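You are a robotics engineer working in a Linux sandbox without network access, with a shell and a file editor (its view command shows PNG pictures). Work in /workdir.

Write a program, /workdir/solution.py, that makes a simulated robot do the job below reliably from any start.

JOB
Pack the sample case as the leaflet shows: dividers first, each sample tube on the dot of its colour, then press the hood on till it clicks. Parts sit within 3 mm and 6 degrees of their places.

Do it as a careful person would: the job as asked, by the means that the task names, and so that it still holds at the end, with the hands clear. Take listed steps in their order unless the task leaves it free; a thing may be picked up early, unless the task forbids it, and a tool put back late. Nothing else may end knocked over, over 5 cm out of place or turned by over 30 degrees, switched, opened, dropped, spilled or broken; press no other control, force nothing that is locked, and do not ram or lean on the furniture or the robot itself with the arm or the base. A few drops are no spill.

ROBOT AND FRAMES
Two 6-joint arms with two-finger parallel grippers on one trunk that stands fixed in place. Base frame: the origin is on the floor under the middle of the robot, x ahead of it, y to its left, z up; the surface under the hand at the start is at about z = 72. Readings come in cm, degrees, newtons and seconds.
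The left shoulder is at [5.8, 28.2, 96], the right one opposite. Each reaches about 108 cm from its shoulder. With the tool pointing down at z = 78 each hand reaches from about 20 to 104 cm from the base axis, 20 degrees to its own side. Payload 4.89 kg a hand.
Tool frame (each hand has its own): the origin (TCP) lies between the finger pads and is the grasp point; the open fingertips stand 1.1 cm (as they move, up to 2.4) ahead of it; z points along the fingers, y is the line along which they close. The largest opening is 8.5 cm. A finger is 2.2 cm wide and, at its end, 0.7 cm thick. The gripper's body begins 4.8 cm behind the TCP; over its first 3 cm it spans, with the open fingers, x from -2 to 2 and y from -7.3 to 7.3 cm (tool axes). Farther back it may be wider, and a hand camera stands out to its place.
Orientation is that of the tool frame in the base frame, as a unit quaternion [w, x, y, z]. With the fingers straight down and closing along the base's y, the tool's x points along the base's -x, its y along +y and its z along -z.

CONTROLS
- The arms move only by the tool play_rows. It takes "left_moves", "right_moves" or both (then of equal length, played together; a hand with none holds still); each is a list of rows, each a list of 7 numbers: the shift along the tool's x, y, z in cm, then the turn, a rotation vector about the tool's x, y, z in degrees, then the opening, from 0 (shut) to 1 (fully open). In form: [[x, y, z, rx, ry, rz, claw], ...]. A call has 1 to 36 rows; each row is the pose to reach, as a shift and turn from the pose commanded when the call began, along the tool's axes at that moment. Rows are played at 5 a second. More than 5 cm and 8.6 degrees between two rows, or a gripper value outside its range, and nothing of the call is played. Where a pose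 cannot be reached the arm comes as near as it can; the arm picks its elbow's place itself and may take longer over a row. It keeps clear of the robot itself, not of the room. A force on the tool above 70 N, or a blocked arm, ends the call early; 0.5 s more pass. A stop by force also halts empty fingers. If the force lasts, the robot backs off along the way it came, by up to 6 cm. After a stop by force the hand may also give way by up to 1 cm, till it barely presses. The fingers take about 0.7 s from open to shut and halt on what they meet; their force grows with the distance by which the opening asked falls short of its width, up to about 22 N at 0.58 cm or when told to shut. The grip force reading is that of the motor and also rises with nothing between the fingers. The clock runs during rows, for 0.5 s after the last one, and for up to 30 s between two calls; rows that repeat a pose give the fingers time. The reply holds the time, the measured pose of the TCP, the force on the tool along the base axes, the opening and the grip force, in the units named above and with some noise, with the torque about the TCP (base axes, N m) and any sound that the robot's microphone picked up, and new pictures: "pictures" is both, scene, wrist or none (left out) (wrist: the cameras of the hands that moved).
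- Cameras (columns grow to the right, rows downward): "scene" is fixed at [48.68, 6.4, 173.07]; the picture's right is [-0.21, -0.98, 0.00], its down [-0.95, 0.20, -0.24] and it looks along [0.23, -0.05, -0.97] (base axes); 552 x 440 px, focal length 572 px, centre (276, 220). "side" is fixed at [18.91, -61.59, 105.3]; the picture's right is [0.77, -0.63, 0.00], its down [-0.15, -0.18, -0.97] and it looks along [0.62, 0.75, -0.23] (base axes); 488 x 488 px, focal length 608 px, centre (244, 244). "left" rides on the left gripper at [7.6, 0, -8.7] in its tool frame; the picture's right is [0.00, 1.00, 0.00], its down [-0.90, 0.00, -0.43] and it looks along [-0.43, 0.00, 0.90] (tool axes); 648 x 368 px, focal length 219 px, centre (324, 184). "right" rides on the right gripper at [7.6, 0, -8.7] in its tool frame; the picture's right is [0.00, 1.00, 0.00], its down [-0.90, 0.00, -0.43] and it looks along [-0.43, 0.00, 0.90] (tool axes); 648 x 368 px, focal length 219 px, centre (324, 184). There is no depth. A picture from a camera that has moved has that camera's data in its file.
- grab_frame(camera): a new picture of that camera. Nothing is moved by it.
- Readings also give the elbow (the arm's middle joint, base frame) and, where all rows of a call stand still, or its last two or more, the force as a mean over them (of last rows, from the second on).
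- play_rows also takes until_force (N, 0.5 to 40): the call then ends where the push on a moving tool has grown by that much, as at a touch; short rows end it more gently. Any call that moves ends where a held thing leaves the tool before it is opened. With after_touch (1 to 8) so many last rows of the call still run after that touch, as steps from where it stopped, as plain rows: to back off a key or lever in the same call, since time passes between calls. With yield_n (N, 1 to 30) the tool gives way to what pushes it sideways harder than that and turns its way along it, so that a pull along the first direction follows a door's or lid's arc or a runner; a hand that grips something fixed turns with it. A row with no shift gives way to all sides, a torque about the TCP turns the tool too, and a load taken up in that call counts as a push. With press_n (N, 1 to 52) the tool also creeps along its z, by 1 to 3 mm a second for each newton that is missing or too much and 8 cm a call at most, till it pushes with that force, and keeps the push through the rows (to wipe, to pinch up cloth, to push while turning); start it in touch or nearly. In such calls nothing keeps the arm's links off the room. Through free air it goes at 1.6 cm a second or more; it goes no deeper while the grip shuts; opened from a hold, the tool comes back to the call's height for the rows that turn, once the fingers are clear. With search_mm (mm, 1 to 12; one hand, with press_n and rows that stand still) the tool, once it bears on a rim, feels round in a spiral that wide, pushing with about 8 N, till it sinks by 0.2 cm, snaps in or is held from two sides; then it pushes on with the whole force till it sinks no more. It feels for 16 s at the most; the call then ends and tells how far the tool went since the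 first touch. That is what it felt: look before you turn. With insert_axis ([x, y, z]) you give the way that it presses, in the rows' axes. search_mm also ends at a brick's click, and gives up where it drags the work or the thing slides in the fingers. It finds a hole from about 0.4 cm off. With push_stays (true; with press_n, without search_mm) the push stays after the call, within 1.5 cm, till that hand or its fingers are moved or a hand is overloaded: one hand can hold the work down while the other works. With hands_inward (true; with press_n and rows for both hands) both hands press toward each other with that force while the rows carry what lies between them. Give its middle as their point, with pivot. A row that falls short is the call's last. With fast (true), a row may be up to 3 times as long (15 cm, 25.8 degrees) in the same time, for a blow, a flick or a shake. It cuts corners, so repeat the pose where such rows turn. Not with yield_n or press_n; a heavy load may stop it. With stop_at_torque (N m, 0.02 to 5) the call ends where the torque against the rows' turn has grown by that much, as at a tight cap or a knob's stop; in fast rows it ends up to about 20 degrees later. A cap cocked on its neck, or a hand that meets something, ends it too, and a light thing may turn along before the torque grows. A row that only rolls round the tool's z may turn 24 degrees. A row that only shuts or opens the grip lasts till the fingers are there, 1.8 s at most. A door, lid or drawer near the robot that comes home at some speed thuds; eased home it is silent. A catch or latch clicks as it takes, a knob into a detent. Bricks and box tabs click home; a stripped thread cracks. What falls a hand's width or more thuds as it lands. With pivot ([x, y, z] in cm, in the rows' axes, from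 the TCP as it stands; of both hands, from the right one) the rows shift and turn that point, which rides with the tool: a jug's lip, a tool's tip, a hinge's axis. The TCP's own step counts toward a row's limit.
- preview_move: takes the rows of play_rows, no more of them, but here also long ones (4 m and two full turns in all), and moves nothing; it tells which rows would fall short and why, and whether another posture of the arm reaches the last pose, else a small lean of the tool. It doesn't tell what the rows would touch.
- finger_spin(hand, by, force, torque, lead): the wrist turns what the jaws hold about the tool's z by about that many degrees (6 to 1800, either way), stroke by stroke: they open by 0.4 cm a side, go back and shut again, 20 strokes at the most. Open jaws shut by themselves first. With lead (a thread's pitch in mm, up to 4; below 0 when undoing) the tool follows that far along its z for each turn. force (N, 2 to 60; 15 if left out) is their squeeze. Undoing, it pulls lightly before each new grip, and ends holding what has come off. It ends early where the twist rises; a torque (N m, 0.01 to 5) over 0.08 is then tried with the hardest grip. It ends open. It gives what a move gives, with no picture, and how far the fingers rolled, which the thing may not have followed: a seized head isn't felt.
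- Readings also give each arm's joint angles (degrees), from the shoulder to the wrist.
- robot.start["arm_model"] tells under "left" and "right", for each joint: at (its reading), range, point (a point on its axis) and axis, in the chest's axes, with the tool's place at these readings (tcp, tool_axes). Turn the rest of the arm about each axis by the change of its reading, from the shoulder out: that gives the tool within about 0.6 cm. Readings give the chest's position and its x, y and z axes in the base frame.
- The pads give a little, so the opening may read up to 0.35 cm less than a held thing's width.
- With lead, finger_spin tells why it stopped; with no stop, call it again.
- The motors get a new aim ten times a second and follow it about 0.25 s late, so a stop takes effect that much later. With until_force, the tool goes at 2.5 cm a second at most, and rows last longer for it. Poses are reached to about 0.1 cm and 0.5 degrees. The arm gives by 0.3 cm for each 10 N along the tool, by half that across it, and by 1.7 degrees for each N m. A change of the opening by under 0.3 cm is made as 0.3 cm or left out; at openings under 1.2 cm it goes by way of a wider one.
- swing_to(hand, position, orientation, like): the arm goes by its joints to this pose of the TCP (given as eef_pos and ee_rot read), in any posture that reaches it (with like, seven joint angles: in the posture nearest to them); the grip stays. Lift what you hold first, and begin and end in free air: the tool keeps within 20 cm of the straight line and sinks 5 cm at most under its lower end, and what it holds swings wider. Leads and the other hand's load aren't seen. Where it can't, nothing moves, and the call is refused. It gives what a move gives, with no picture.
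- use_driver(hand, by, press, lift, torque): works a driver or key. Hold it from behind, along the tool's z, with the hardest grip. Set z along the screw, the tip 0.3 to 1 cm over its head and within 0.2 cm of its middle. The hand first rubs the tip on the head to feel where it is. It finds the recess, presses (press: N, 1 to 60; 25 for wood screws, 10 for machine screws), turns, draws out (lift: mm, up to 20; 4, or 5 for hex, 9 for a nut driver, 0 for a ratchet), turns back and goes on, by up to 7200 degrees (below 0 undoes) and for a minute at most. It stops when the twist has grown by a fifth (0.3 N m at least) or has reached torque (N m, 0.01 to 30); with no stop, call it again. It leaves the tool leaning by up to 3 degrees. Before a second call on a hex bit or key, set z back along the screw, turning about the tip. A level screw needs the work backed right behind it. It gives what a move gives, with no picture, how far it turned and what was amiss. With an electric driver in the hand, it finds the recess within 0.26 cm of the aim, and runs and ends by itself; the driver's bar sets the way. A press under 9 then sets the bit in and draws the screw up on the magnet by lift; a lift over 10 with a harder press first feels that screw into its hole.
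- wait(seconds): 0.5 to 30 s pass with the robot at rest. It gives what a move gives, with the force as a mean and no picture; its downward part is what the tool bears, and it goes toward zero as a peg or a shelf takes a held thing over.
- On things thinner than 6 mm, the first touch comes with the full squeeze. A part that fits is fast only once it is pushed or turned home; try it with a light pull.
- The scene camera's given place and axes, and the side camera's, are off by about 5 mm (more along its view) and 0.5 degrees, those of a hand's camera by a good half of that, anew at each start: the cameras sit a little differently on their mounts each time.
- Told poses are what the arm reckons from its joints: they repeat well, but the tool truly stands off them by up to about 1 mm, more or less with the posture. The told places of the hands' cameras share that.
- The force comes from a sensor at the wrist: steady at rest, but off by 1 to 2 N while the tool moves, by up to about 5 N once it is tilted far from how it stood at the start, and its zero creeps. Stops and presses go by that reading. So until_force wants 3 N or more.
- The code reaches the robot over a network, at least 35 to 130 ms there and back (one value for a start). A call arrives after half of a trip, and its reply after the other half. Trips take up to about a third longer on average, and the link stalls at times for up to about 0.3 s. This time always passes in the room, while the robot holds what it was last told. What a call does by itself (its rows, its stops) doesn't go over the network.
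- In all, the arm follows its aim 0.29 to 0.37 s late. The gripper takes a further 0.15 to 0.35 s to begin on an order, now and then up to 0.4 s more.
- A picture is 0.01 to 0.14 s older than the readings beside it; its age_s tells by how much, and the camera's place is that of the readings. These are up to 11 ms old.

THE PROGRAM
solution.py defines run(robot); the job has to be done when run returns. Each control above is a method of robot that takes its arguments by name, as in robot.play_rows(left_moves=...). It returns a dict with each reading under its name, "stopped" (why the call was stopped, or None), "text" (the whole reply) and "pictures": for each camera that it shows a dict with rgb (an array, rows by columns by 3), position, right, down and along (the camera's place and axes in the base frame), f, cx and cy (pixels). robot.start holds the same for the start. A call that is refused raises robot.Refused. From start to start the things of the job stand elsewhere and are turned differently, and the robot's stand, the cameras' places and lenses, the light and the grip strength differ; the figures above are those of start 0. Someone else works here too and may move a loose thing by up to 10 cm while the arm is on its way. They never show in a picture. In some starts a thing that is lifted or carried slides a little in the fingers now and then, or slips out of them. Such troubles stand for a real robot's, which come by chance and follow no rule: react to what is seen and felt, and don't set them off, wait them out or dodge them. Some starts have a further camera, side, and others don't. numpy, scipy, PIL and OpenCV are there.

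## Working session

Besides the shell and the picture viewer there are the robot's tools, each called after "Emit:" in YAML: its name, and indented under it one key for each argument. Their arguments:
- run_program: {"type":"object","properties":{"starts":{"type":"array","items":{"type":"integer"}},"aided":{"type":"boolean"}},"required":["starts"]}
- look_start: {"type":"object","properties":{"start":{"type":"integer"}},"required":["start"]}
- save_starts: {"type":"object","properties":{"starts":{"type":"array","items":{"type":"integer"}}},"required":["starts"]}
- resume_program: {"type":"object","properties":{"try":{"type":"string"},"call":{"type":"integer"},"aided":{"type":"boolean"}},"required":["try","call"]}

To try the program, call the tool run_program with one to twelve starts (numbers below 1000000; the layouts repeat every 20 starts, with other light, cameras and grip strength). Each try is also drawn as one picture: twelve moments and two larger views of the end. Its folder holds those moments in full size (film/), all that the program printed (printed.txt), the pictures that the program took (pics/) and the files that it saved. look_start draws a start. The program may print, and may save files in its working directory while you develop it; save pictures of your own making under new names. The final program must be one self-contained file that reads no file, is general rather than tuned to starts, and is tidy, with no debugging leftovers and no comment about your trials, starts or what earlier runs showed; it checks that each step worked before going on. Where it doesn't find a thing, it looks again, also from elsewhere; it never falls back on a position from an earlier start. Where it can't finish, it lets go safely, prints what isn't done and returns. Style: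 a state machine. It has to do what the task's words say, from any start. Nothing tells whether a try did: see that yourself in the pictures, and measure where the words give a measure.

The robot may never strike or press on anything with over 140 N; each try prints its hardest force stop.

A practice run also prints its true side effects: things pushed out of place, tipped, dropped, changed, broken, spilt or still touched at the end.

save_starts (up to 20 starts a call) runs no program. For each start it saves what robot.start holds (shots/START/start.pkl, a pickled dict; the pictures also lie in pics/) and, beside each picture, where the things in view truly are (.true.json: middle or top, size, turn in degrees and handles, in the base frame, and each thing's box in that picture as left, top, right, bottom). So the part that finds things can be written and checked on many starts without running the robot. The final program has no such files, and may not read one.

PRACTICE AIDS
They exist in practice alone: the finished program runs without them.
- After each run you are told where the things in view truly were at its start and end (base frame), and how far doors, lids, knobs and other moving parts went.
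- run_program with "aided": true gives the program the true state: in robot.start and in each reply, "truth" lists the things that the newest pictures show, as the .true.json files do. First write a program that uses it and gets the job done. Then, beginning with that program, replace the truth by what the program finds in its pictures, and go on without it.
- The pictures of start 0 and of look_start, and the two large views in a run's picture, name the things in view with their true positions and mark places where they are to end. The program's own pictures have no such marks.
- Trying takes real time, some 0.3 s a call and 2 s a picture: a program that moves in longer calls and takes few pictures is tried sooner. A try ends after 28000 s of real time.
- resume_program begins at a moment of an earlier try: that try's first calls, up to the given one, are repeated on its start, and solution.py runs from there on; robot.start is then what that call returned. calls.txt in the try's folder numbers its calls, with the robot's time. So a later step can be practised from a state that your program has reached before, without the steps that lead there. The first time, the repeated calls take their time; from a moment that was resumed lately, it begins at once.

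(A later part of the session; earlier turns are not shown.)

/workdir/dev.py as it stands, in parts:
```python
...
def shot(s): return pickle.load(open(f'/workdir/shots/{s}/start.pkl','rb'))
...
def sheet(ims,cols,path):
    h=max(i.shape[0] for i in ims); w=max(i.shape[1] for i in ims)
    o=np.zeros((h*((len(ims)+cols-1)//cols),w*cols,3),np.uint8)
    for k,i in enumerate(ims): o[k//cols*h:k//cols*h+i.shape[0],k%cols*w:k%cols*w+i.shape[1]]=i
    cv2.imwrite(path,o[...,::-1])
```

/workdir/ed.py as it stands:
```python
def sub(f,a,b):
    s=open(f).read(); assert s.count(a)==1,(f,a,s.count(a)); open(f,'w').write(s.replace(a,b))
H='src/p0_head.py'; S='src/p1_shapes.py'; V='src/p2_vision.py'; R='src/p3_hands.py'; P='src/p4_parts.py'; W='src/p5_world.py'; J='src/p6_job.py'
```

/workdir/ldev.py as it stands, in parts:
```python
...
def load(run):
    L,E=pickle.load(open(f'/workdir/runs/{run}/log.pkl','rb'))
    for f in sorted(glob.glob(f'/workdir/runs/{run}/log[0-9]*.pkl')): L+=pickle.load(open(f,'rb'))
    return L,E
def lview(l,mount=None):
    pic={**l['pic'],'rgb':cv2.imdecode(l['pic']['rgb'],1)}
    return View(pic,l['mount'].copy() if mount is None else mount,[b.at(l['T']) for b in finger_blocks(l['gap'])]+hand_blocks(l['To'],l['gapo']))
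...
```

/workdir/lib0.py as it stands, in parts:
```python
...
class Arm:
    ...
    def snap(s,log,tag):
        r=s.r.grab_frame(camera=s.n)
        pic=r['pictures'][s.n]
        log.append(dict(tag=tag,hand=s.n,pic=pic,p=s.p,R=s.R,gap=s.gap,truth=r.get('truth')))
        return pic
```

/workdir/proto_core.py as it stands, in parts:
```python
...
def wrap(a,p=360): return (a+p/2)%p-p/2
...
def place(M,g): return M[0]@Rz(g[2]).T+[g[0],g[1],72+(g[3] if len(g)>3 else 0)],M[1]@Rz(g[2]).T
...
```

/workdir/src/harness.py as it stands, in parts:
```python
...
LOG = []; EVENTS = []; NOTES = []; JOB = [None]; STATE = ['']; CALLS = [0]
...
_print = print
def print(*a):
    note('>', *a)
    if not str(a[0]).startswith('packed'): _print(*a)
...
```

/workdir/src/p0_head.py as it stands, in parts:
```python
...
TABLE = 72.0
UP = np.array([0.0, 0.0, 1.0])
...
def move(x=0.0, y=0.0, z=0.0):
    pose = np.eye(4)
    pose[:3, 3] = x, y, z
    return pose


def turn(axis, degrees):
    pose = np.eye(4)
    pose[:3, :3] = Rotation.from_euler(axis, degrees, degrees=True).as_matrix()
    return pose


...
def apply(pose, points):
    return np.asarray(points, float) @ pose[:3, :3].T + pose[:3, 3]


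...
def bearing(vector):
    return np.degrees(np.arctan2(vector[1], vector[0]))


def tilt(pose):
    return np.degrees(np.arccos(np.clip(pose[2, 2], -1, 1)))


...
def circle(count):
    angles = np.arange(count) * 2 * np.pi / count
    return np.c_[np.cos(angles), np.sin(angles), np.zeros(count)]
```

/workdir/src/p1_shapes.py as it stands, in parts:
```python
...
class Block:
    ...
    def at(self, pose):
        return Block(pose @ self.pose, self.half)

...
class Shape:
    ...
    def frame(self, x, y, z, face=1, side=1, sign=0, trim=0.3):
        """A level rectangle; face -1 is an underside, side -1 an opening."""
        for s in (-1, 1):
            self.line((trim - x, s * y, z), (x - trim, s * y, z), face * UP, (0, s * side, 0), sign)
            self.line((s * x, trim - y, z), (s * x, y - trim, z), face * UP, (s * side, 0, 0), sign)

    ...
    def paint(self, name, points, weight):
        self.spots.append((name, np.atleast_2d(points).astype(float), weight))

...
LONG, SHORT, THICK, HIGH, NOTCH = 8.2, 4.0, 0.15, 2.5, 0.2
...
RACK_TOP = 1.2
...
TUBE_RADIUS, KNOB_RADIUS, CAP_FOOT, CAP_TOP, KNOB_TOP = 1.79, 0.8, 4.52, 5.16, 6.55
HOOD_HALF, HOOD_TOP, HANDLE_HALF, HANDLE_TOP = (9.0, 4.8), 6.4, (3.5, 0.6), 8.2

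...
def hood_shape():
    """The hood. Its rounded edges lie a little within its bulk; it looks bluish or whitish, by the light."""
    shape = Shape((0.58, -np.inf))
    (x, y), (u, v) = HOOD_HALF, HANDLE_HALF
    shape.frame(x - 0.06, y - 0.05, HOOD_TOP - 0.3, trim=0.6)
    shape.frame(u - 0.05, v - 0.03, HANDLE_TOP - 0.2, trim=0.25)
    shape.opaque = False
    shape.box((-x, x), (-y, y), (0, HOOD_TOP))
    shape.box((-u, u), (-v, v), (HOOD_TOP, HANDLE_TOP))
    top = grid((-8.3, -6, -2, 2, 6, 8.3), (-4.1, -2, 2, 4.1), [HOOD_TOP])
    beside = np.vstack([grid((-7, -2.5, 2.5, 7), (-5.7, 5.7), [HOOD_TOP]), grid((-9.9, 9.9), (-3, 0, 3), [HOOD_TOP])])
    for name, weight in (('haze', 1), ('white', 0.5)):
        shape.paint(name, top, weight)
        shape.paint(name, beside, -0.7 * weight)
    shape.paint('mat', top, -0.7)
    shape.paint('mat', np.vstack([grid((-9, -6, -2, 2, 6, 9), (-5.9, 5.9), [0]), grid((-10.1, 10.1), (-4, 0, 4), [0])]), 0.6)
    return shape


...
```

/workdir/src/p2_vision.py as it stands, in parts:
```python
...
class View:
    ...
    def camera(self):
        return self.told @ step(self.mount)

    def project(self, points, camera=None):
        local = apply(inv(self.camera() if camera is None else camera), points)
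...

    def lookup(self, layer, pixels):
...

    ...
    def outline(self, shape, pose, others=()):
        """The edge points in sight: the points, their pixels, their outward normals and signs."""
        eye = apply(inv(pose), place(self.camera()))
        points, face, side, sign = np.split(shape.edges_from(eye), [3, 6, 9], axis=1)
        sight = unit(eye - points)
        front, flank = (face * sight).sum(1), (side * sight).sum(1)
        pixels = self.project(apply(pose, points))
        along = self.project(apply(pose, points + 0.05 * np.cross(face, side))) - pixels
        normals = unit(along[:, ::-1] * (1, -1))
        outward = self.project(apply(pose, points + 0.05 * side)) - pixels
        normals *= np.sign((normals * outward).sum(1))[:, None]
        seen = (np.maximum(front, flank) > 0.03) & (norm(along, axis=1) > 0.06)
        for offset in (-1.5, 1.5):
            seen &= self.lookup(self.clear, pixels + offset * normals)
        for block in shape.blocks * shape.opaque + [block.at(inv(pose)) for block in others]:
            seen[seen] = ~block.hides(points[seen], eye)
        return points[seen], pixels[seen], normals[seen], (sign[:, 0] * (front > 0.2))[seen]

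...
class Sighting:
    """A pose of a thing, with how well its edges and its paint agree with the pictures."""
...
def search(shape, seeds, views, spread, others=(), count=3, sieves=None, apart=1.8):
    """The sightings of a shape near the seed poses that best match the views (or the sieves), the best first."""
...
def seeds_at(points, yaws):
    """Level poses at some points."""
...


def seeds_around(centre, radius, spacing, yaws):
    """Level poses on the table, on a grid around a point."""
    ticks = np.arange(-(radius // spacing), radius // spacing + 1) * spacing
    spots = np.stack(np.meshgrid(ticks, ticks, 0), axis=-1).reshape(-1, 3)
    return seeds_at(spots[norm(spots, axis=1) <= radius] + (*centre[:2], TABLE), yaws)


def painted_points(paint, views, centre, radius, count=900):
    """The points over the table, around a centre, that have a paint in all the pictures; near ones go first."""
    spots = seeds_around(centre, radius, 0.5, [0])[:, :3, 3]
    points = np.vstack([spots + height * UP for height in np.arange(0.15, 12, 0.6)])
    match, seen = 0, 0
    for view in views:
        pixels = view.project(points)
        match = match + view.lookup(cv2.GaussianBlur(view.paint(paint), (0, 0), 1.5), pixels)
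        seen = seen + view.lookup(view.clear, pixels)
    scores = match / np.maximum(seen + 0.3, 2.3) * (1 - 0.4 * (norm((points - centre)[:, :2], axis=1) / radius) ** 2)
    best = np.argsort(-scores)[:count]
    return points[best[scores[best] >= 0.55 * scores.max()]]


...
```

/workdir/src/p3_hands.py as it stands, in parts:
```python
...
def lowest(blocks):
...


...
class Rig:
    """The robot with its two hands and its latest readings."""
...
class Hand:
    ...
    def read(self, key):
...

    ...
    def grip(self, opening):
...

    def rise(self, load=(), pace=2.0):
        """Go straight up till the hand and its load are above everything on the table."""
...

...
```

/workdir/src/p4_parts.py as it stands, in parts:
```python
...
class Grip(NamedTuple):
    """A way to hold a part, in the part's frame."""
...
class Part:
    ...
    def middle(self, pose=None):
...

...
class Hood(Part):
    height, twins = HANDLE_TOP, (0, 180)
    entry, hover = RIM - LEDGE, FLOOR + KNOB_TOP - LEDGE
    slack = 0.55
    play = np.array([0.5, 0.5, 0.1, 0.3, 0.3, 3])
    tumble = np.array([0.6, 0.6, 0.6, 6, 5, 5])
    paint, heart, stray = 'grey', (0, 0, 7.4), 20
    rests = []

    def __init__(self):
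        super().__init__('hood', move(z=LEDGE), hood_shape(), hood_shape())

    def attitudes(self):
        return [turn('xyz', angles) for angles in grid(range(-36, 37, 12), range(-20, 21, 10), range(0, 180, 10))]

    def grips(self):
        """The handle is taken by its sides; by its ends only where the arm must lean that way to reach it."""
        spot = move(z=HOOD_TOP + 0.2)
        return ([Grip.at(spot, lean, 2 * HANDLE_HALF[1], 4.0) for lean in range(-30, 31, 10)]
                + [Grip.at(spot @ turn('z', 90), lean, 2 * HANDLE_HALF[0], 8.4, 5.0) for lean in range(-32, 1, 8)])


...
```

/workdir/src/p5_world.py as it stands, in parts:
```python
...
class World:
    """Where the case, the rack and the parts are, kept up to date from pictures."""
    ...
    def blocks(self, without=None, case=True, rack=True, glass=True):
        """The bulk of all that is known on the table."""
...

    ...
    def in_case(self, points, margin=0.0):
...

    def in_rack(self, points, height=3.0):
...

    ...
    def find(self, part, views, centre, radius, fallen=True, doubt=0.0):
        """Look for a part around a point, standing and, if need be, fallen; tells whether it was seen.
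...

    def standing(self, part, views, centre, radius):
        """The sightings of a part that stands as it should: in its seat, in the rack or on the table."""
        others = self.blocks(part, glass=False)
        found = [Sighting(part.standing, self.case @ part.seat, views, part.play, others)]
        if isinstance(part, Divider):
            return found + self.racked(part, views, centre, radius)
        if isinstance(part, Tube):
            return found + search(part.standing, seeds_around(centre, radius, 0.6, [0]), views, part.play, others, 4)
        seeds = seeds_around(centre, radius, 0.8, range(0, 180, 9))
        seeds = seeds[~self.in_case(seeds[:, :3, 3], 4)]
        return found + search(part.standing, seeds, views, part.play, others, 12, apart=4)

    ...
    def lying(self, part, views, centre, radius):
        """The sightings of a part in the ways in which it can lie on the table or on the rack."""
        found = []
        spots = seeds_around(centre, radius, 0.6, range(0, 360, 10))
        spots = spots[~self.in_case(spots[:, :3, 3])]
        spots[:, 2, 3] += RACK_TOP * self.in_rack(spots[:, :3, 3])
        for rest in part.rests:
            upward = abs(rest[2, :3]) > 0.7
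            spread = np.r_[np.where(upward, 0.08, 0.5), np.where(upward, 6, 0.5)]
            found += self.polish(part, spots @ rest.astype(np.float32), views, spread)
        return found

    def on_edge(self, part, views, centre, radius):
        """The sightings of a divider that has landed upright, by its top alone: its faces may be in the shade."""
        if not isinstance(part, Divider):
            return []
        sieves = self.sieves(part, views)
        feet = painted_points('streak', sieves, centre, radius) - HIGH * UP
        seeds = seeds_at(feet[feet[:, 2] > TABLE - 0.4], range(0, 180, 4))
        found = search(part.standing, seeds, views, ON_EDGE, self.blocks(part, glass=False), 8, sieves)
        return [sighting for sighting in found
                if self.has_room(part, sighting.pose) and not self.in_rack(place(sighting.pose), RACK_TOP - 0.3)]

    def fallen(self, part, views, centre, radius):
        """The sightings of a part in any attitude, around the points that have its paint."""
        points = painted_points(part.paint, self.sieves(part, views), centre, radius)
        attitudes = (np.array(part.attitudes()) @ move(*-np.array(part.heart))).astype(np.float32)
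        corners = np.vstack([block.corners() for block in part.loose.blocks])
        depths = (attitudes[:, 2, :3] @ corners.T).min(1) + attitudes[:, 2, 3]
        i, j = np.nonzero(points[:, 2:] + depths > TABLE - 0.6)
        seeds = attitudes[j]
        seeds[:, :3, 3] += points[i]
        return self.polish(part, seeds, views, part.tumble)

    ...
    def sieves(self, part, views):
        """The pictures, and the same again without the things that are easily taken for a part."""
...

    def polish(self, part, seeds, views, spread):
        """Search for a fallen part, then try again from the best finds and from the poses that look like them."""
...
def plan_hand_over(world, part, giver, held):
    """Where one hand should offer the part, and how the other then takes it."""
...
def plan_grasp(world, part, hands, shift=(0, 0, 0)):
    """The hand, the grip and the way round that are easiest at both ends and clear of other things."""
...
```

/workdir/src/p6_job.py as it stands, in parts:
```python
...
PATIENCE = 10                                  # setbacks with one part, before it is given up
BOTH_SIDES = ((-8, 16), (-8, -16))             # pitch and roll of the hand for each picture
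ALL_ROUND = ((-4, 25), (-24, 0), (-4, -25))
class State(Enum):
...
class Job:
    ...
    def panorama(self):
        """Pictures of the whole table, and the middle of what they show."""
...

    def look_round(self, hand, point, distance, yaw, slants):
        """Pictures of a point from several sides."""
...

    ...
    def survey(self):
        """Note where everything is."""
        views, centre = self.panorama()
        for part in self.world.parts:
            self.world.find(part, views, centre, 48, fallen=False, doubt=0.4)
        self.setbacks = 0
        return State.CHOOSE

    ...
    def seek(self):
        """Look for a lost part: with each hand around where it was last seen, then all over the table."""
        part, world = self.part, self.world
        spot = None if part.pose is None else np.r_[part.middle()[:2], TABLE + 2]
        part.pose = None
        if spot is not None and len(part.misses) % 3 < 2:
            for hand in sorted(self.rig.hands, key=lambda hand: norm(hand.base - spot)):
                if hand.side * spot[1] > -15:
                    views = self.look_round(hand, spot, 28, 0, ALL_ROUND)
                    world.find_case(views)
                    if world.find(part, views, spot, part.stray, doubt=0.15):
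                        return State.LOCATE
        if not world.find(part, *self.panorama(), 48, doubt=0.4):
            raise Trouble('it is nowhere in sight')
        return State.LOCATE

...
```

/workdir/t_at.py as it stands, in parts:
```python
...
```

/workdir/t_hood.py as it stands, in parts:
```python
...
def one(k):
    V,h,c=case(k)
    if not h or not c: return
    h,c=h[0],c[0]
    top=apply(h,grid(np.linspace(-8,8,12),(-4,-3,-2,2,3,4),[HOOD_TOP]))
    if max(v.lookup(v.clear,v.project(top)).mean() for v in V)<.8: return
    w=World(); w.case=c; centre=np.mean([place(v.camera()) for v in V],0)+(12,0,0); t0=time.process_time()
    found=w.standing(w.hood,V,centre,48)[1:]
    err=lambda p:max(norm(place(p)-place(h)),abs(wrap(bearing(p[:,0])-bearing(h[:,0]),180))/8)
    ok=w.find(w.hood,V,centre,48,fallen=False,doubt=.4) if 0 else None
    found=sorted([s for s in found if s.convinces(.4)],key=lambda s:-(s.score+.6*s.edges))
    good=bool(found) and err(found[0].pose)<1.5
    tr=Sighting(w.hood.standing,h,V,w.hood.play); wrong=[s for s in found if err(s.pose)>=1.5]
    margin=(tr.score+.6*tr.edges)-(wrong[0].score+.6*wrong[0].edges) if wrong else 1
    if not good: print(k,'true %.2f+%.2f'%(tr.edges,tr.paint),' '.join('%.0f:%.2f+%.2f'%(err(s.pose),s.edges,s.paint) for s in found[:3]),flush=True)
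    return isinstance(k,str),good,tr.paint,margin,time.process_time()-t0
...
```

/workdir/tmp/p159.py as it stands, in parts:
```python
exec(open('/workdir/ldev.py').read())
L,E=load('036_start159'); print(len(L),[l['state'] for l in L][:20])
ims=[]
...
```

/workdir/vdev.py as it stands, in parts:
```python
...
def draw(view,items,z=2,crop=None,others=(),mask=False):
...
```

View /workdir/tmp/a.png

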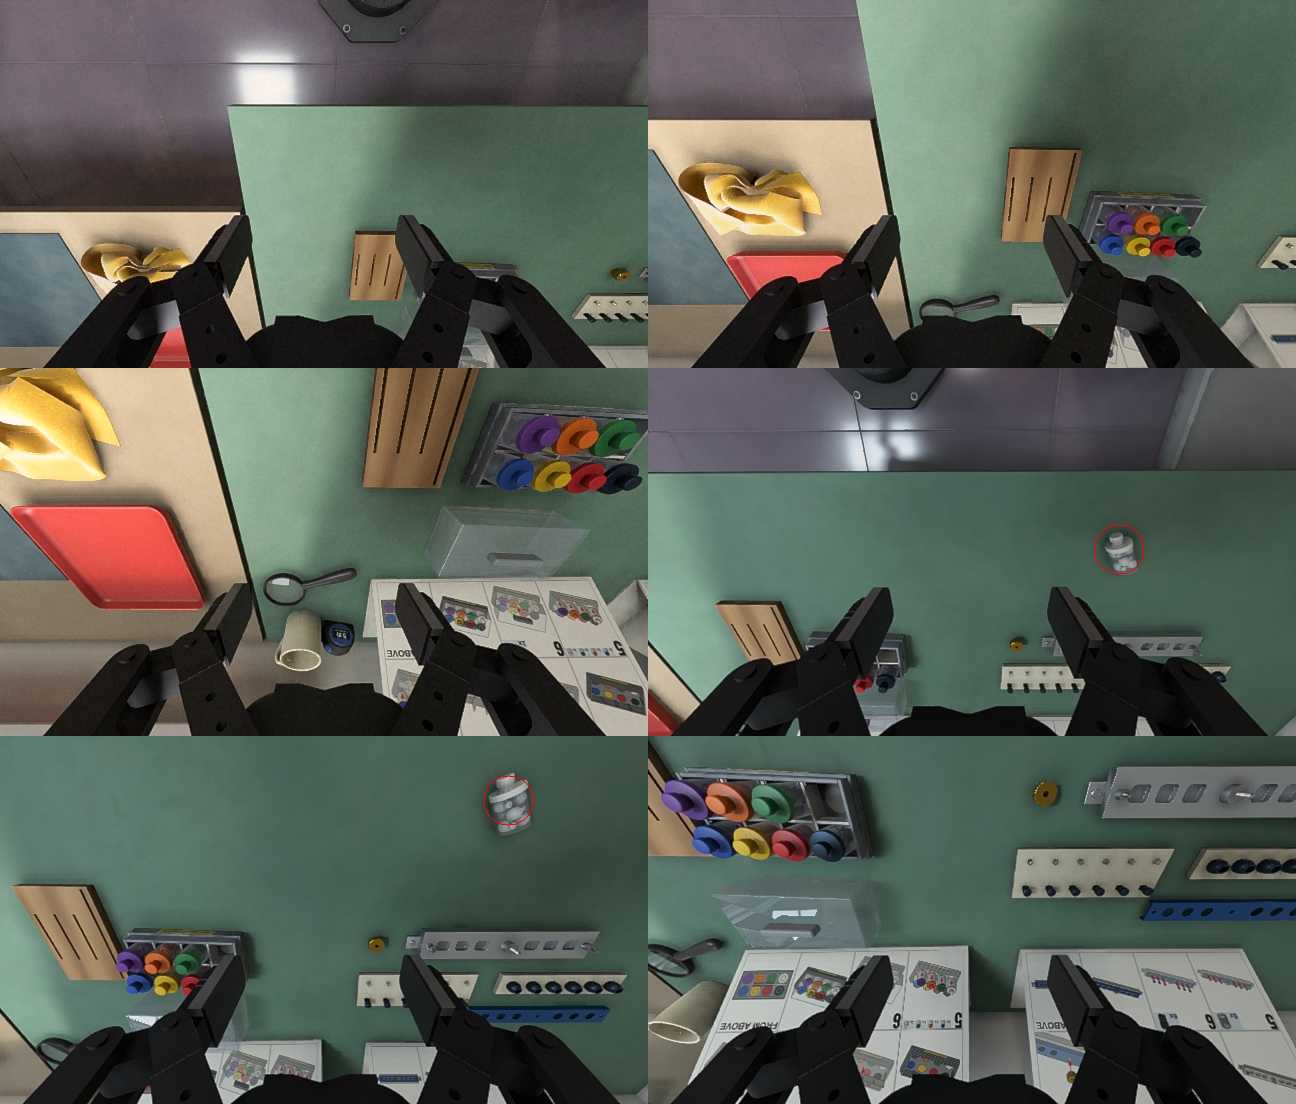

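```bash
cd /workdir && (PER=2 python t_fall2.py tube 021 022 023 024 025 026 027 028 029 03 2>&1 | tail -8) && python - <<'EOF'
exec(open('ed.py').read())
sub(V,'''def seeds_around(centre, radius, spacing, yaws):
    """Level poses on the table, on a grid around a point."""
    ticks = np.arange(-(radius // spacing), radius // spacing + 1) * spacing
    spots = np.stack(np.meshgrid(ticks, ticks, 0), axis=-1).reshape(-1, 3)
    return seeds_at(spots[norm(spots, axis=1) <= radius] + (*centre[:2], TABLE), yaws)


def painted_points(paint, views, centre, radius, count=900):
    """The points over the table, around a centre, that have a paint in all the pictures; near ones go first."""
    spots = seeds_around(centre, radius, 0.5, [0])[:, :3, 3]
    points = np.vstack([spots + height * UP for height in np.arange(0.15, 12, 0.6)])
    match, seen = 0, 0
    for view in views:
        pixels = view.project(points)
        match = match + view.lookup(cv2.GaussianBlur(view.paint(paint), (0, 0), 1.5), pixels)
        seen = seen + view.lookup(view.clear, pixels)
    scores = match / np.maximum(seen + 0.3, 2.3) * (1 - 0.4 * (norm((points - centre)[:, :2], axis=1) / radius) ** 2)
    best = np.argsort(-scores)[:count]
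    return points[best[scores[best] >= 0.55 * scores.max()]]
''','''def spots_around(centre, radius, spacing):
    """A grid of points on the table around a centre."""
    ticks = np.arange(-(radius // spacing), radius // spacing + 1) * spacing
    spots = np.stack(np.meshgrid(ticks, ticks, 0), axis=-1).reshape(-1, 3)
    return spots[norm(spots, axis=1) <= radius] + (*centre[:2], TABLE)


def seeds_around(centre, radius, spacing, yaws):
    return seeds_at(spots_around(centre, radius, spacing), yaws)


def mat_share(spots, views, reach):
    """How much of a ring around each spot shows the bare mat in one picture or another."""
    rings = spots[:, None] + reach * circle(12)
    return np.max([view.lookup(view.paint('mat'), view.project(rings)) for view in views], axis=0).mean(1)


def painted_points(paint, views, spots, centre, radius, count=900):
    """The points over some spots that have a paint in all the pictures; those near a centre go first."""
    points = np.vstack([spots + height * UP for height in np.arange(0.15, 12, 0.6)])
    match, seen = 0, 0
    for view in views:
        pixels = view.project(points)
        match = match + view.lookup(cv2.GaussianBlur(view.paint(paint), (0, 0), 1.5), pixels)
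        seen = seen + view.lookup(view.clear, pixels)
    scores = match / np.maximum(seen + 0.3, 2.3) * (1 - 0.4 * (norm((points - centre)[:, :2], axis=1) / radius) ** 2)
    best = np.argsort(-scores)[:count]
    return points[best[scores[best] >= 0.55 * scores.max(initial=0)]]
''')
sub(W,'''    def standing(self, part, views, centre, radius):''','''    def ground(self, part, views, centre, radius, spacing):
        """The spots around a centre where a part may be: on the mat, or on the case, the rack or the hood."""
        spots = spots_around(centre, radius, spacing)
        keep = mat_share(spots, views, norm(part.loose.blocks[0].half) + 1) > 0.15
        for pose in (self.case, self.rack, self.hood.pose):
            if pose is not None:
                keep |= (abs(apply(inv(pose), spots)[:, :2]) < (11, 7.5)).all(1)
        return spots[keep]

    def standing(self, part, views, centre, radius):''')
sub(W,'''            return found + search(part.standing, seeds_around(centre, radius, 0.6, [0]), views, part.play, others, 4)
        seeds = seeds_around(centre, radius, 0.8, range(0, 180, 9))
        seeds = seeds[~self.in_case(seeds[:, :3, 3], 4)]
''','''            seeds = seeds_at(self.ground(part, views, centre, radius, 0.6), [0])
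            return found + search(part.standing, seeds, views, part.play, others, 4)
        spots = self.ground(part, views, centre, radius, 0.8)
        seeds = seeds_at(spots[~self.in_case(spots, 4)], range(0, 180, 9))
''')
sub(W,'''        spots = seeds_around(centre, radius, 0.6, range(0, 360, 10))
        spots = spots[~self.in_case(spots[:, :3, 3])]
        spots[:, 2, 3] += RACK_TOP * self.in_rack(spots[:, :3, 3])
''','''        spots = self.ground(part, views, centre, radius, 0.6)
        spots[:, 2] += RACK_TOP * self.in_rack(spots)
        seeds = seeds_at(spots[~self.in_case(spots)], range(0, 360, 10))
''')
sub(W,"self.polish(part, spots @ rest","self.polish(part, seeds @ rest")
sub(W,'''        sieves = self.sieves(part, views)
        feet = painted_points('streak', sieves, centre, radius) - HIGH * UP''','''        sieves, spots = self.sieves(part, views), self.ground(part, views, centre, radius, 0.5)
        feet = painted_points('streak', sieves, spots, centre, radius) - HIGH * UP''')
sub(W,'''        points = painted_points(part.paint, self.sieves(part, views), centre, radius)''','''        spots = self.ground(part, views, centre, radius, 0.5)
        points = painted_points(part.paint, self.sieves(part, views), spots, centre, radius)''')
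sub(J,"*self.panorama(), 48, doubt=0.4)","*self.panorama(), WHOLE_TABLE, doubt=0.4)")
sub(J,"views, centre, 48, fallen=False","views, centre, WHOLE_TABLE, fallen=False")
sub(J,"BOTH_SIDES = ","WHOLE_TABLE = 75                               # the radius of the widest search\nBOTH_SIDES = ")
EOF
cat > tmp/t159.py <<'EOF'
exec(open('/workdir/tmp/tp.py').read())
L,E=load('036_start159'); S=pickle.load(open('/workdir/runs/035_start159/snap.pkl','rb')); s=S[[c for c in S if S[c]['state']=='seek'][-3]]
for a in (0,6,12):
    w=World(); w.case,w.rack=s['case'],s['rack']
    for p in w.parts: p.pose,p.packed,p.inspected,lo=s['parts'][p.name]; p.shape=p.loose if lo else p.standing; p.home=s['homes'][p.name]
    part=w.parts[-2]; part.pose=None; V=[lview(l) for l in L[a:a+6]]; c=np.mean([place(v.camera()) for v in V],0)+(12,0,0); t=time.process_time()
    g=w.ground(part,V,c,75,.6); print(len(g),g.min(0),g.max(0))
    if a==0:
        im=np.zeros((500,700,3),np.uint8)
        for x,y,_ in g: cv2.circle(im,(int((y+70)*4),int(x*4)),1,(0,200,0),-1)
        cv2.imwrite('tmp/a.png',im)
    ok=w.find(part,V,c,75,doubt=.4); print(a,ok,ok and (part.middle(),tilt(part.pose)),time.process_time()-t)
EOF
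python tmp/t159.py; PER=2 python t_fall2.py tube 021 022 023 024 025 026 027 028 029 03 2>&1 | tail -8; sed -i 's/centre,48/centre,75/' t_hood.py; python t_hood.py
```

```text
numpy/_core/fromnumeric.py:3860: RuntimeWarning: Mean of empty slice.
  return _methods._mean(a, axis=axis, dtype=dtype,
numpy/_core/_methods.py:144: RuntimeWarning: invalid value encountered in scalar divide
  ret = ret.dtype.type(ret / rcount)
0 of 0 {} cpu/find nan
22372 [ 36.33 -37.78  72.  ] [122.73  81.02  72.  ]
0 True (array([51.38, 55.06, 73.85]), np.float64(89.76591578189617)) 50.979343529
21678 [ 36.37 -37.79  72.  ] [122.77  81.01  72.  ]
6 True (array([51.31, 55.2 , 73.81]), np.float64(90.30588074113109)) 51.33027849599999
21739 [ 35.78 -37.8   72.  ] [120.98  81.    72.  ]
12 True (array([51.28, 55.21, 73.82]), np.float64(89.23736497317842)) 47.97402386599998
numpy/_core/fromnumeric.py:3860: RuntimeWarning: Mean of empty slice.
  return _methods._mean(a, axis=axis, dtype=dtype,
numpy/_core/_methods.py:144: RuntimeWarning: invalid value encountered in scalar divide
  ret = ret.dtype.type(ret / rcount)
0 of 0 {} cpu/find nan
1 true 0.52+0.31 
36 true 0.49+0.24 
52 true 0.62+0.24 43:0.56+0.13
survey 16 of 16 paint [0.19 0.33 0.45] margin [0.42 0.8  1.  ] cpu 4.1
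starts 47 of 50 paint [0.18 0.24 0.33] margin [-0.07  0.13  0.51] cpu 2.4
```

View /workdir/tmp/a.png

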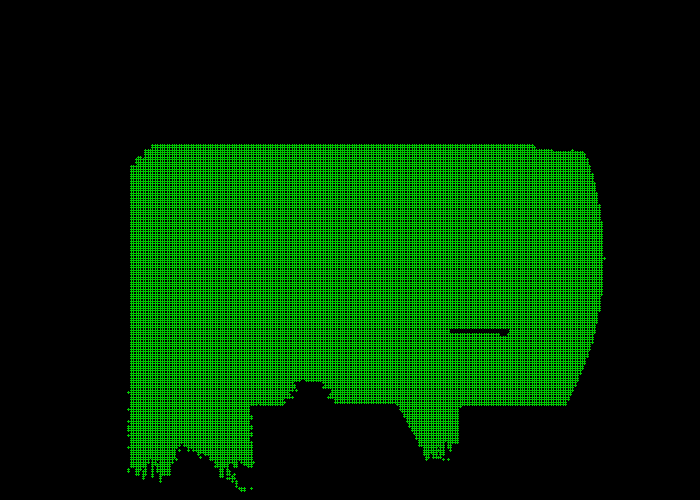

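```bash
cd /workdir && cat build.py; ls runs/034_start147 runs/034_start148; grep -n "^SEEK hood\|^RECOVER hood" runs/034_start147/notes.txt | head -4; grep -n "^SEEK hood\|^RECOVER hood" runs/034_start148/notes.txt | head -6; cat > tmp/look.py <<'EOF'
def EXTRA(j):
    def go():
        spot=np.r_[j.part.middle()[:2],TABLE+2]
        for h in j.rig.hands: h.rise()
        for h in j.rig.hands:
            j.look_round(h,spot,28,0,ALL_ROUND)
            t=[t for l in LOG for t in l['truth'] if t['name'].endswith('case hood')][-1]; _print(t); spot=np.array(t['centre'])
            j.look_round(h,spot,21,0,ALL_ROUND)
        return State.STOPPED
    j.calibrate=go
EOF
python build.py resume 034_start147 573 extra tmp/look.py
```

```text
"""build.py [final] | [resume RUN CALL] [extra FILE]"""
import sys,glob,pickle,ast
a=sys.argv[1:]
s=''.join(open(f).read() for f in sorted(glob.glob('/workdir/src/p[0-9]_*.py')))
if 'final' not in a:
    s+=open('/workdir/src/harness.py').read()
    if 'resume' in a:
        i=a.index('resume'); S=pickle.load(open(f'/workdir/runs/{a[i+1]}/snap.pkl','rb'))[int(a[i+2])]; S['call']=int(a[i+2])
        s+=f'RESUME = pickle.loads({pickle.dumps(S)!r})\n'; print('resume at',S['state'])
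    if 'extra' in a: s+=open(a[a.index('extra')+1]).read()
ast.parse(s); open('/workdir/solution.py','w').write(s); print(len(s.split('\n')),'lines')
runs/034_start147:
calls.txt
film.png
notes.txt
printed.txt
snap.pkl
solution.py

runs/034_start148:
calls.txt
film.png
notes.txt
printed.txt
snap.pkl
solution.py
490:RECOVER hood right #573 t=1338
491:SEEK hood right #573 t=1338
501:RECOVER hood left #580 t=1362
502:SEEK hood left #580 t=1362
625:RECOVER hood left #688 t=1999
626:SEEK hood left #688 t=1999
639:RECOVER hood left #697 t=2025
640:SEEK hood left #697 t=2025
649:RECOVER hood left #708 t=2059
650:SEEK hood left #708 t=2059
resume at seek
2009 lines
```

Emit:
resume_program:
  try: "034_start147"
  call: 573
  aided: true

```text
start 147: the program ran to its end; ended at 1376 s after 14 calls; force stops 0; side effects: none; picture: runs/041_start147/film.png
truly, at the start (base frame, cm): sample case middle [72.5, 4.5, 73.5], turned -92.0 degrees; long divider middle [64.4, -11.6, 73.7], turned 25.0 degrees; short divider middle [68.2, -19.8, 73.7], turned 25.0 degrees; short divider middle [66.9, -17.1, 73.7], turned 25.0 degrees; short divider middle [65.7, -14.3, 73.7], turned 25.0 degrees; sample tube middle [51.9, 9.0, 75.3], turned 126.0 degrees; sample tube middle [88.9, 18.9, 75.3], turned 32.0 degrees; sample tube middle [79.7, 18.5, 75.3], turned 13.0 degrees; sample tube middle [62.5, 18.1, 75.3], turned -117.0 degrees; sample tube middle [81.0, 27.5, 75.3], turned -158.0 degrees; sample tube middle [72.3, 23.0, 75.3], turned -91.0 degrees; sample tube middle [92.1, 35.6, 75.3], turned -179.0 degrees; sample tube middle [63.2, 9.8, 75.3], turned -160.0 degrees; case hood middle [85.7, -5.6, 76.1], turned -94.0 degrees; divider rack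 middle [66.3, -15.7, 72.6], turned 25.0 degrees; thumb nut middle [72.0, 35.7, 72.8], turned 0.0 degrees
truly, at the end (base frame, cm): sample case middle [72.7, 4.6, 73.5], turned -93.0 degrees; long divider middle [72.7, 4.5, 73.7], turned 87.0 degrees; short divider middle [72.9, 8.8, 73.7], turned -2.0 degrees; short divider middle [72.5, 0.3, 73.7], turned -3.0 degrees; short divider middle [72.7, 4.6, 73.7], turned -3.0 degrees; sample tube middle [75.1, 10.8, 75.8], turned -113.0 degrees; sample tube middle [74.9, 6.5, 75.8], turned -91.0 degrees; sample tube middle [74.6, 2.2, 75.8], turned -32.0 degrees; sample tube middle [74.5, -2.0, 75.8], turned -160.0 degrees; sample tube middle [70.9, 10.9, 75.8], turned -157.0 degrees; sample tube middle [70.6, 6.8, 75.8], turned 18.0 degrees; sample tube middle [70.4, 2.5, 75.8], turned 72.0 degrees; sample tube middle [70.3, -1.8, 75.8], turned -102.0 degrees; case hood middle [88.9, 2.5, 76.0], turned -89.0 degrees; leaflet middle [105.5, 6.8, 85.3], turned -88.0 degrees; divider rack middle [66.3, -15.7, 72.6], turned 25.0 degrees
{'name': 'case hood', 'centre': [88.9, 2.5, 76.0], 'size': [18.0, 9.6, 8.2], 'yaw': -89.0, 'tilt': 155, 'foot_top_z': [70.2, 81.7]}
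{'name': 'case hood', 'centre': [88.9, 2.5, 76.0], 'size': [18.0, 9.6, 8.2], 'yaw': -89.0, 'tilt': 155, 'foot_top_z': [70.2, 81.7]}
calls 587 pics 12 cpu 0 t 1376
```

```bash
cd /workdir && python t_at.py 041_start147:3,4,5,9,10,11@88.9,2.5,76/260 && python build.py resume 034_start148 688 extra tmp/look.py
```

```text
resume at seek
2009 lines
```

View /workdir/tmp/a.png

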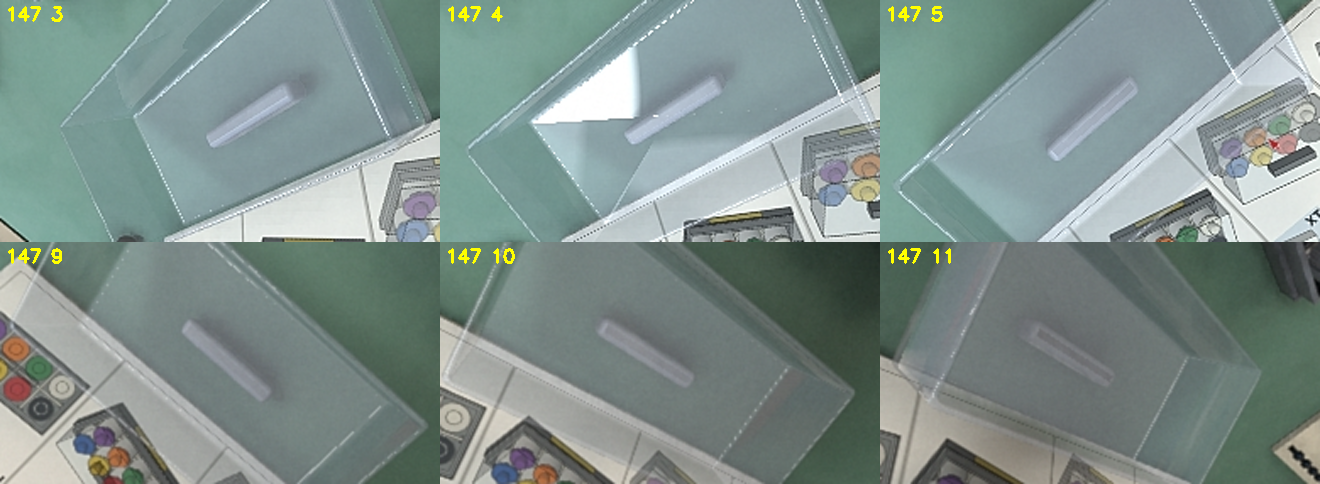

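Emit:
resume_program:
  try: "034_start148"
  call: 688
  aided: true

```text
start 148: the program ran to its end; ended at 2032 s after 13 calls; force stops 0; side effects: none; picture: runs/042_start148/film.png
truly, at the start (base frame, cm): sample case middle [68.7, 11.0, 73.5], turned -91.0 degrees; long divider middle [63.0, -7.1, 73.7], turned 18.0 degrees; short divider middle [65.7, -15.6, 73.7], turned 18.0 degrees; short divider middle [64.8, -12.8, 73.7], turned 18.0 degrees; short divider middle [63.9, -9.9, 73.7], turned 18.0 degrees; sample tube middle [50.9, 25.7, 75.3], turned 149.0 degrees; sample tube middle [82.4, 25.7, 75.3], turned 77.0 degrees; sample tube middle [88.8, 37.1, 75.3], turned 159.0 degrees; sample tube middle [52.7, 18.6, 75.3], turned 143.0 degrees; sample tube middle [60.5, 30.6, 75.3], turned -144.0 degrees; sample tube middle [53.8, 7.7, 75.3], turned 59.0 degrees; sample tube middle [75.9, 27.8, 75.3], turned 2.0 degrees; sample tube middle [80.0, 17.2, 75.3], turned 101.0 degrees; case hood middle [81.9, 3.2, 76.1], turned 82.0 degrees; divider rack middle [64.3, -11.4, 72.6], turned 18.0 degrees; thumb nut middle [67.0, 40.7, 72.8], turned 0.0 degrees
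truly, at the end (base frame, cm): sample case middle [68.7, 11.2, 73.5], turned -91.0 degrees; long divider middle [68.7, 11.2, 73.7], turned 89.0 degrees; short divider middle [68.7, 15.4, 73.7], turned -1.0 degrees; short divider middle [68.6, 7.0, 73.7], turned -1.0 degrees; short divider middle [68.7, 11.2, 73.7], turned -1.0 degrees; sample tube middle [70.9, 17.5, 75.8], turned -48.0 degrees; sample tube middle [70.8, 13.2, 75.8], turned 10.0 degrees; sample tube middle [70.7, 9.1, 75.8], turned -144.0 degrees; sample tube middle [70.7, 4.9, 75.8], turned 62.0 degrees; sample tube middle [66.7, 17.4, 75.8], turned 54.0 degrees; sample tube middle [66.6, 13.3, 75.8], turned -72.0 degrees; sample tube middle [66.5, 9.2, 75.8], turned -34.0 degrees; sample tube middle [66.6, 4.9, 75.8], turned 7.0 degrees; case hood middle [85.1, 16.7, 76.0], turned 84.0 degrees; leaflet middle [102.0, 11.7, 85.3], turned -89.0 degrees; loose plunger middle [79.6, 40.2, 73.5], turned -90.0 degrees
{'name': 'case hood', 'centre': [85.1, 16.7, 76.0], 'size': [18.0, 9.6, 8.2], 'yaw': 84.0, 'tilt': 155, 'foot_top_z': [70.2, 81.7]}
{'name': 'case hood', 'centre': [85.1, 16.7, 76.0], 'size': [18.0, 9.6, 8.2], 'yaw': 84.0, 'tilt': 155, 'foot_top_z': [70.2, 81.7]}
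calls 701 pics 12 cpu 0 t 2032
```

```bash
cd /workdir && cp -r src old/src_ctx9b && python - <<'EOF'
exec(open('ed.py').read())
sub(V,"seen = (np.maximum(front, flank) > 0.03)","seen = (np.maximum(front, flank * shape.opaque) > 0.03)")
sub(S,'''    shape.frame(x - 0.06, y - 0.05, HOOD_TOP - 0.3, trim=0.6)
    shape.frame(u - 0.05, v - 0.03, HANDLE_TOP - 0.2, trim=0.25)
''','''    for face in (1, -1):
        shape.frame(x - 0.06, y - 0.05, HOOD_TOP - 0.3, face, trim=0.6)
        shape.frame(u - 0.05, v - 0.03, HANDLE_TOP - 0.2, face, trim=0.25)
    shape.frame(x - 0.03, y - 0.03, 0, face=-1)
''')
sub(S,"HOOD_HALF, HOOD_TOP, HANDLE_HALF, HANDLE_TOP = (9.0, 4.8), 6.4, (3.5, 0.6), 8.2","HOOD_HALF, HOOD_TOP, HOOD_WALL, HANDLE_HALF, HANDLE_TOP = (9.0, 4.8), 6.4, 0.25, (3.5, 0.6), 8.2")
sub(P,'''    rests = []
''','''    rests = [move(z=z) @ turn('x', slope) @ move(z=-HANDLE_TOP / 2) for slope, z in ((155, 4.0), (90, HOOD_HALF[1]))]
''')
sub(P,'''        """The handle is taken by its sides; by its ends only where the arm must lean that way to reach it."""
        spot = move(z=HOOD_TOP + 0.2)
        return ([Grip.at(spot, lean, 2 * HANDLE_HALF[1], 4.0) for lean in range(-30, 31, 10)]
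                + [Grip.at(spot @ turn('z', 90), lean, 2 * HANDLE_HALF[0], 8.4, 5.0) for lean in range(-32, 1, 8)])
''','''        """By its handle's sides, or by the ends where the arm must lean that way. Overturned, by a wall."""
        spot = move(z=HOOD_TOP + 0.2)
        grips = [Grip.at(spot, lean, 2 * HANDLE_HALF[1], 4.0) for lean in range(-30, 31, 10)]
        grips += [Grip.at(spot @ turn('z', 90), lean, 2 * HANDLE_HALF[0], 8.4, 5.0) for lean in range(-32, 1, 8)]
        walls = ((move(y=HOOD_HALF[1]), (-35, 35)), (turn('z', 90) @ move(y=HOOD_HALF[0]), (-52,)))
        return grips + [Grip.at(wall @ move(0, -HOOD_WALL / 2, 2.4) @ turn('yz', (180, yaw)), lean, HOOD_WALL, 3.0, 20, False)
                        for wall, leans in walls for lean in leans for yaw in (0, 180)]
''')
EOF
cat > tmp/h3.py <<'EOF'
exec(open('/workdir/tmp/tp.py').read())
ims=[]
for run,src,c in (('041_start147','034_start147',573),('042_start148','034_start148',688)):
    L,E=load(run); s=pickle.load(open(f'/workdir/runs/{src}/snap.pkl','rb'))[c]
    T=[t for l in L for t in l['truth'] if t['name'].endswith('hood')][0]
    for a in (0,3,6,9):
        w=World(); w.case,w.rack=s['case'],s['rack']
        for p in w.parts: p.pose,p.packed,p.inspected,lo=s['parts'][p.name]; p.shape=p.loose if lo else p.standing; p.home=s['homes'][p.name]
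        part=w.hood; c0=np.r_[part.middle()[:2],74] if a==0 else np.add(T['centre'],(1,1,0)); part.pose=None; V=[lview(l) for l in L[a:a+3]]; t=time.process_time()
        ok=w.find(part,V,c0,20 if a==0 else 13,doubt=.15*(a==0))
        if ok:
            g=Sighting(part.shape,part.pose,V,part.play*.1)
            print(run,a,part.middle()-T['centre'],'tilt %.1f yaw %.1f %.2f+%.2f'%(tilt(part.pose),wrap(bearing(part.pose[:,0])-T['yaw'],180),g.edges,g.paint),'%.0f'%(time.process_time()-t))
            if a in(0,3,9): ims.append(draw(V[1],[(part.shape,part.pose)],1.3,(330,260)))
        else: print(run,a,'none',c0)
sheet(ims,3,'tmp/a.png')
EOF
python tmp/h3.py
```

```text
041_start147 0 [ 0.19 -0.   -0.22] tilt 154.8 yaw 1.3 0.73+0.38 17
041_start147 3 [ 0.13 -0.02 -0.25] tilt 155.3 yaw 0.8 0.69+0.42 16
041_start147 6 [ 0.2  -0.06  0.01] tilt 153.3 yaw 0.5 0.71+0.38 16
041_start147 9 [ 0.13  0.05 -0.09] tilt 154.6 yaw 0.3 0.69+0.32 17
042_start148 0 [ 0.   -0.09 -0.21] tilt 154.9 yaw 0.5 0.67+0.40 16
042_start148 3 [ 0.01 -0.13 -0.08] tilt 153.8 yaw 0.1 0.58+0.45 18
042_start148 6 [ 0.07 -0.07 -0.05] tilt 154.6 yaw -0.0 0.72+0.37 16
042_start148 9 [ 0.09  0.06 -0.14] tilt 154.8 yaw -0.3 0.68+0.30 17
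```

View /workdir/tmp/a.png

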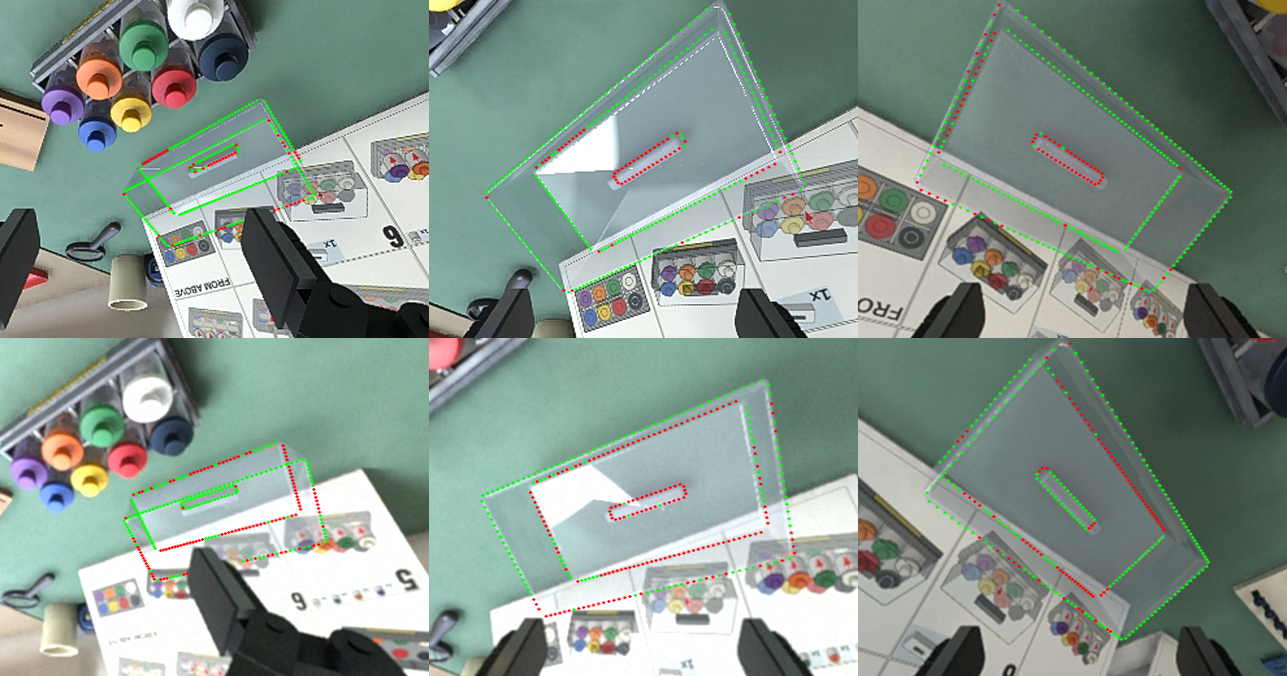

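```bash
cd /workdir && python - <<'EOF'
exec(open('ed.py').read())
sub(S,'''    for face in (1, -1):
        shape.frame(x - 0.06, y - 0.05, HOOD_TOP - 0.3, face, trim=0.6)
        shape.frame(u - 0.05, v - 0.03, HANDLE_TOP - 0.2, face, trim=0.25)
''','''    for face, handle_end in ((1, HANDLE_TOP - 0.2), (-1, HOOD_TOP + 0.1)):
        shape.frame(x - 0.06, y - 0.05, HOOD_TOP - 0.3, face, trim=0.6)
        shape.frame(u - 0.05, v - 0.03, handle_end, face, trim=0.25)
''')
s=open('tmp/h3.py').read()
s=s.replace("            if a in(0,3,9)","""            if a==3:
                class Rb: start=shot(int(run[-3:])%20)
                rig=Rig(Rb); p=plan_grasp(w,part,rig.hands)
                if p.hand:
                    t=p.pose@p.grip.pose; print('  plan',p.hand.name,'%.1f'%p.cost,'grip',place(p.grip.pose),'tool',place(t),'z',t[:3,2],'x',t[:3,0])
                    q=plan_hand_over(w,part,p.hand,p.grip); print('  over %.1f'%q.cost,[(place(q.pose@g.pose),(q.pose@g.pose)[:3,2],(q.pose@g.pose)[:3,0]) for g in (p.grip,q.grip)],lowest([b.at(q.pose) for b in part.loose.blocks]))
                else: print('  no plan')
            if a in(0,3,9)""")
open('tmp/h3.py','w').write(s)
EOF
python tmp/h3.py
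```

```text
041_start147 0 [ 0.19 -0.02 -0.19] tilt 154.4 yaw 1.0 0.72+0.38 16
041_start147 3 [ 0.13 -0.02 -0.24] tilt 155.3 yaw 0.7 0.71+0.41 16
  no plan
041_start147 6 [ 0.16 -0.03 -0.08] tilt 154.3 yaw 0.6 0.67+0.39 16
041_start147 9 [ 0.13 -0.04 -0.04] tilt 154.4 yaw 0.4 0.74+0.32 17
042_start148 0 [-0.06 -0.14 -0.02] tilt 154.2 yaw 0.2 0.71+0.39 15
042_start148 3 [ 0.   -0.13 -0.1 ] tilt 154.0 yaw 0.1 0.64+0.45 17
  no plan
042_start148 6 [ 0.07 -0.06 -0.04] tilt 154.6 yaw -0.0 0.74+0.37 16
042_start148 9 [ 0.09  0.06 -0.13] tilt 154.8 yaw -0.3 0.70+0.30 15
```

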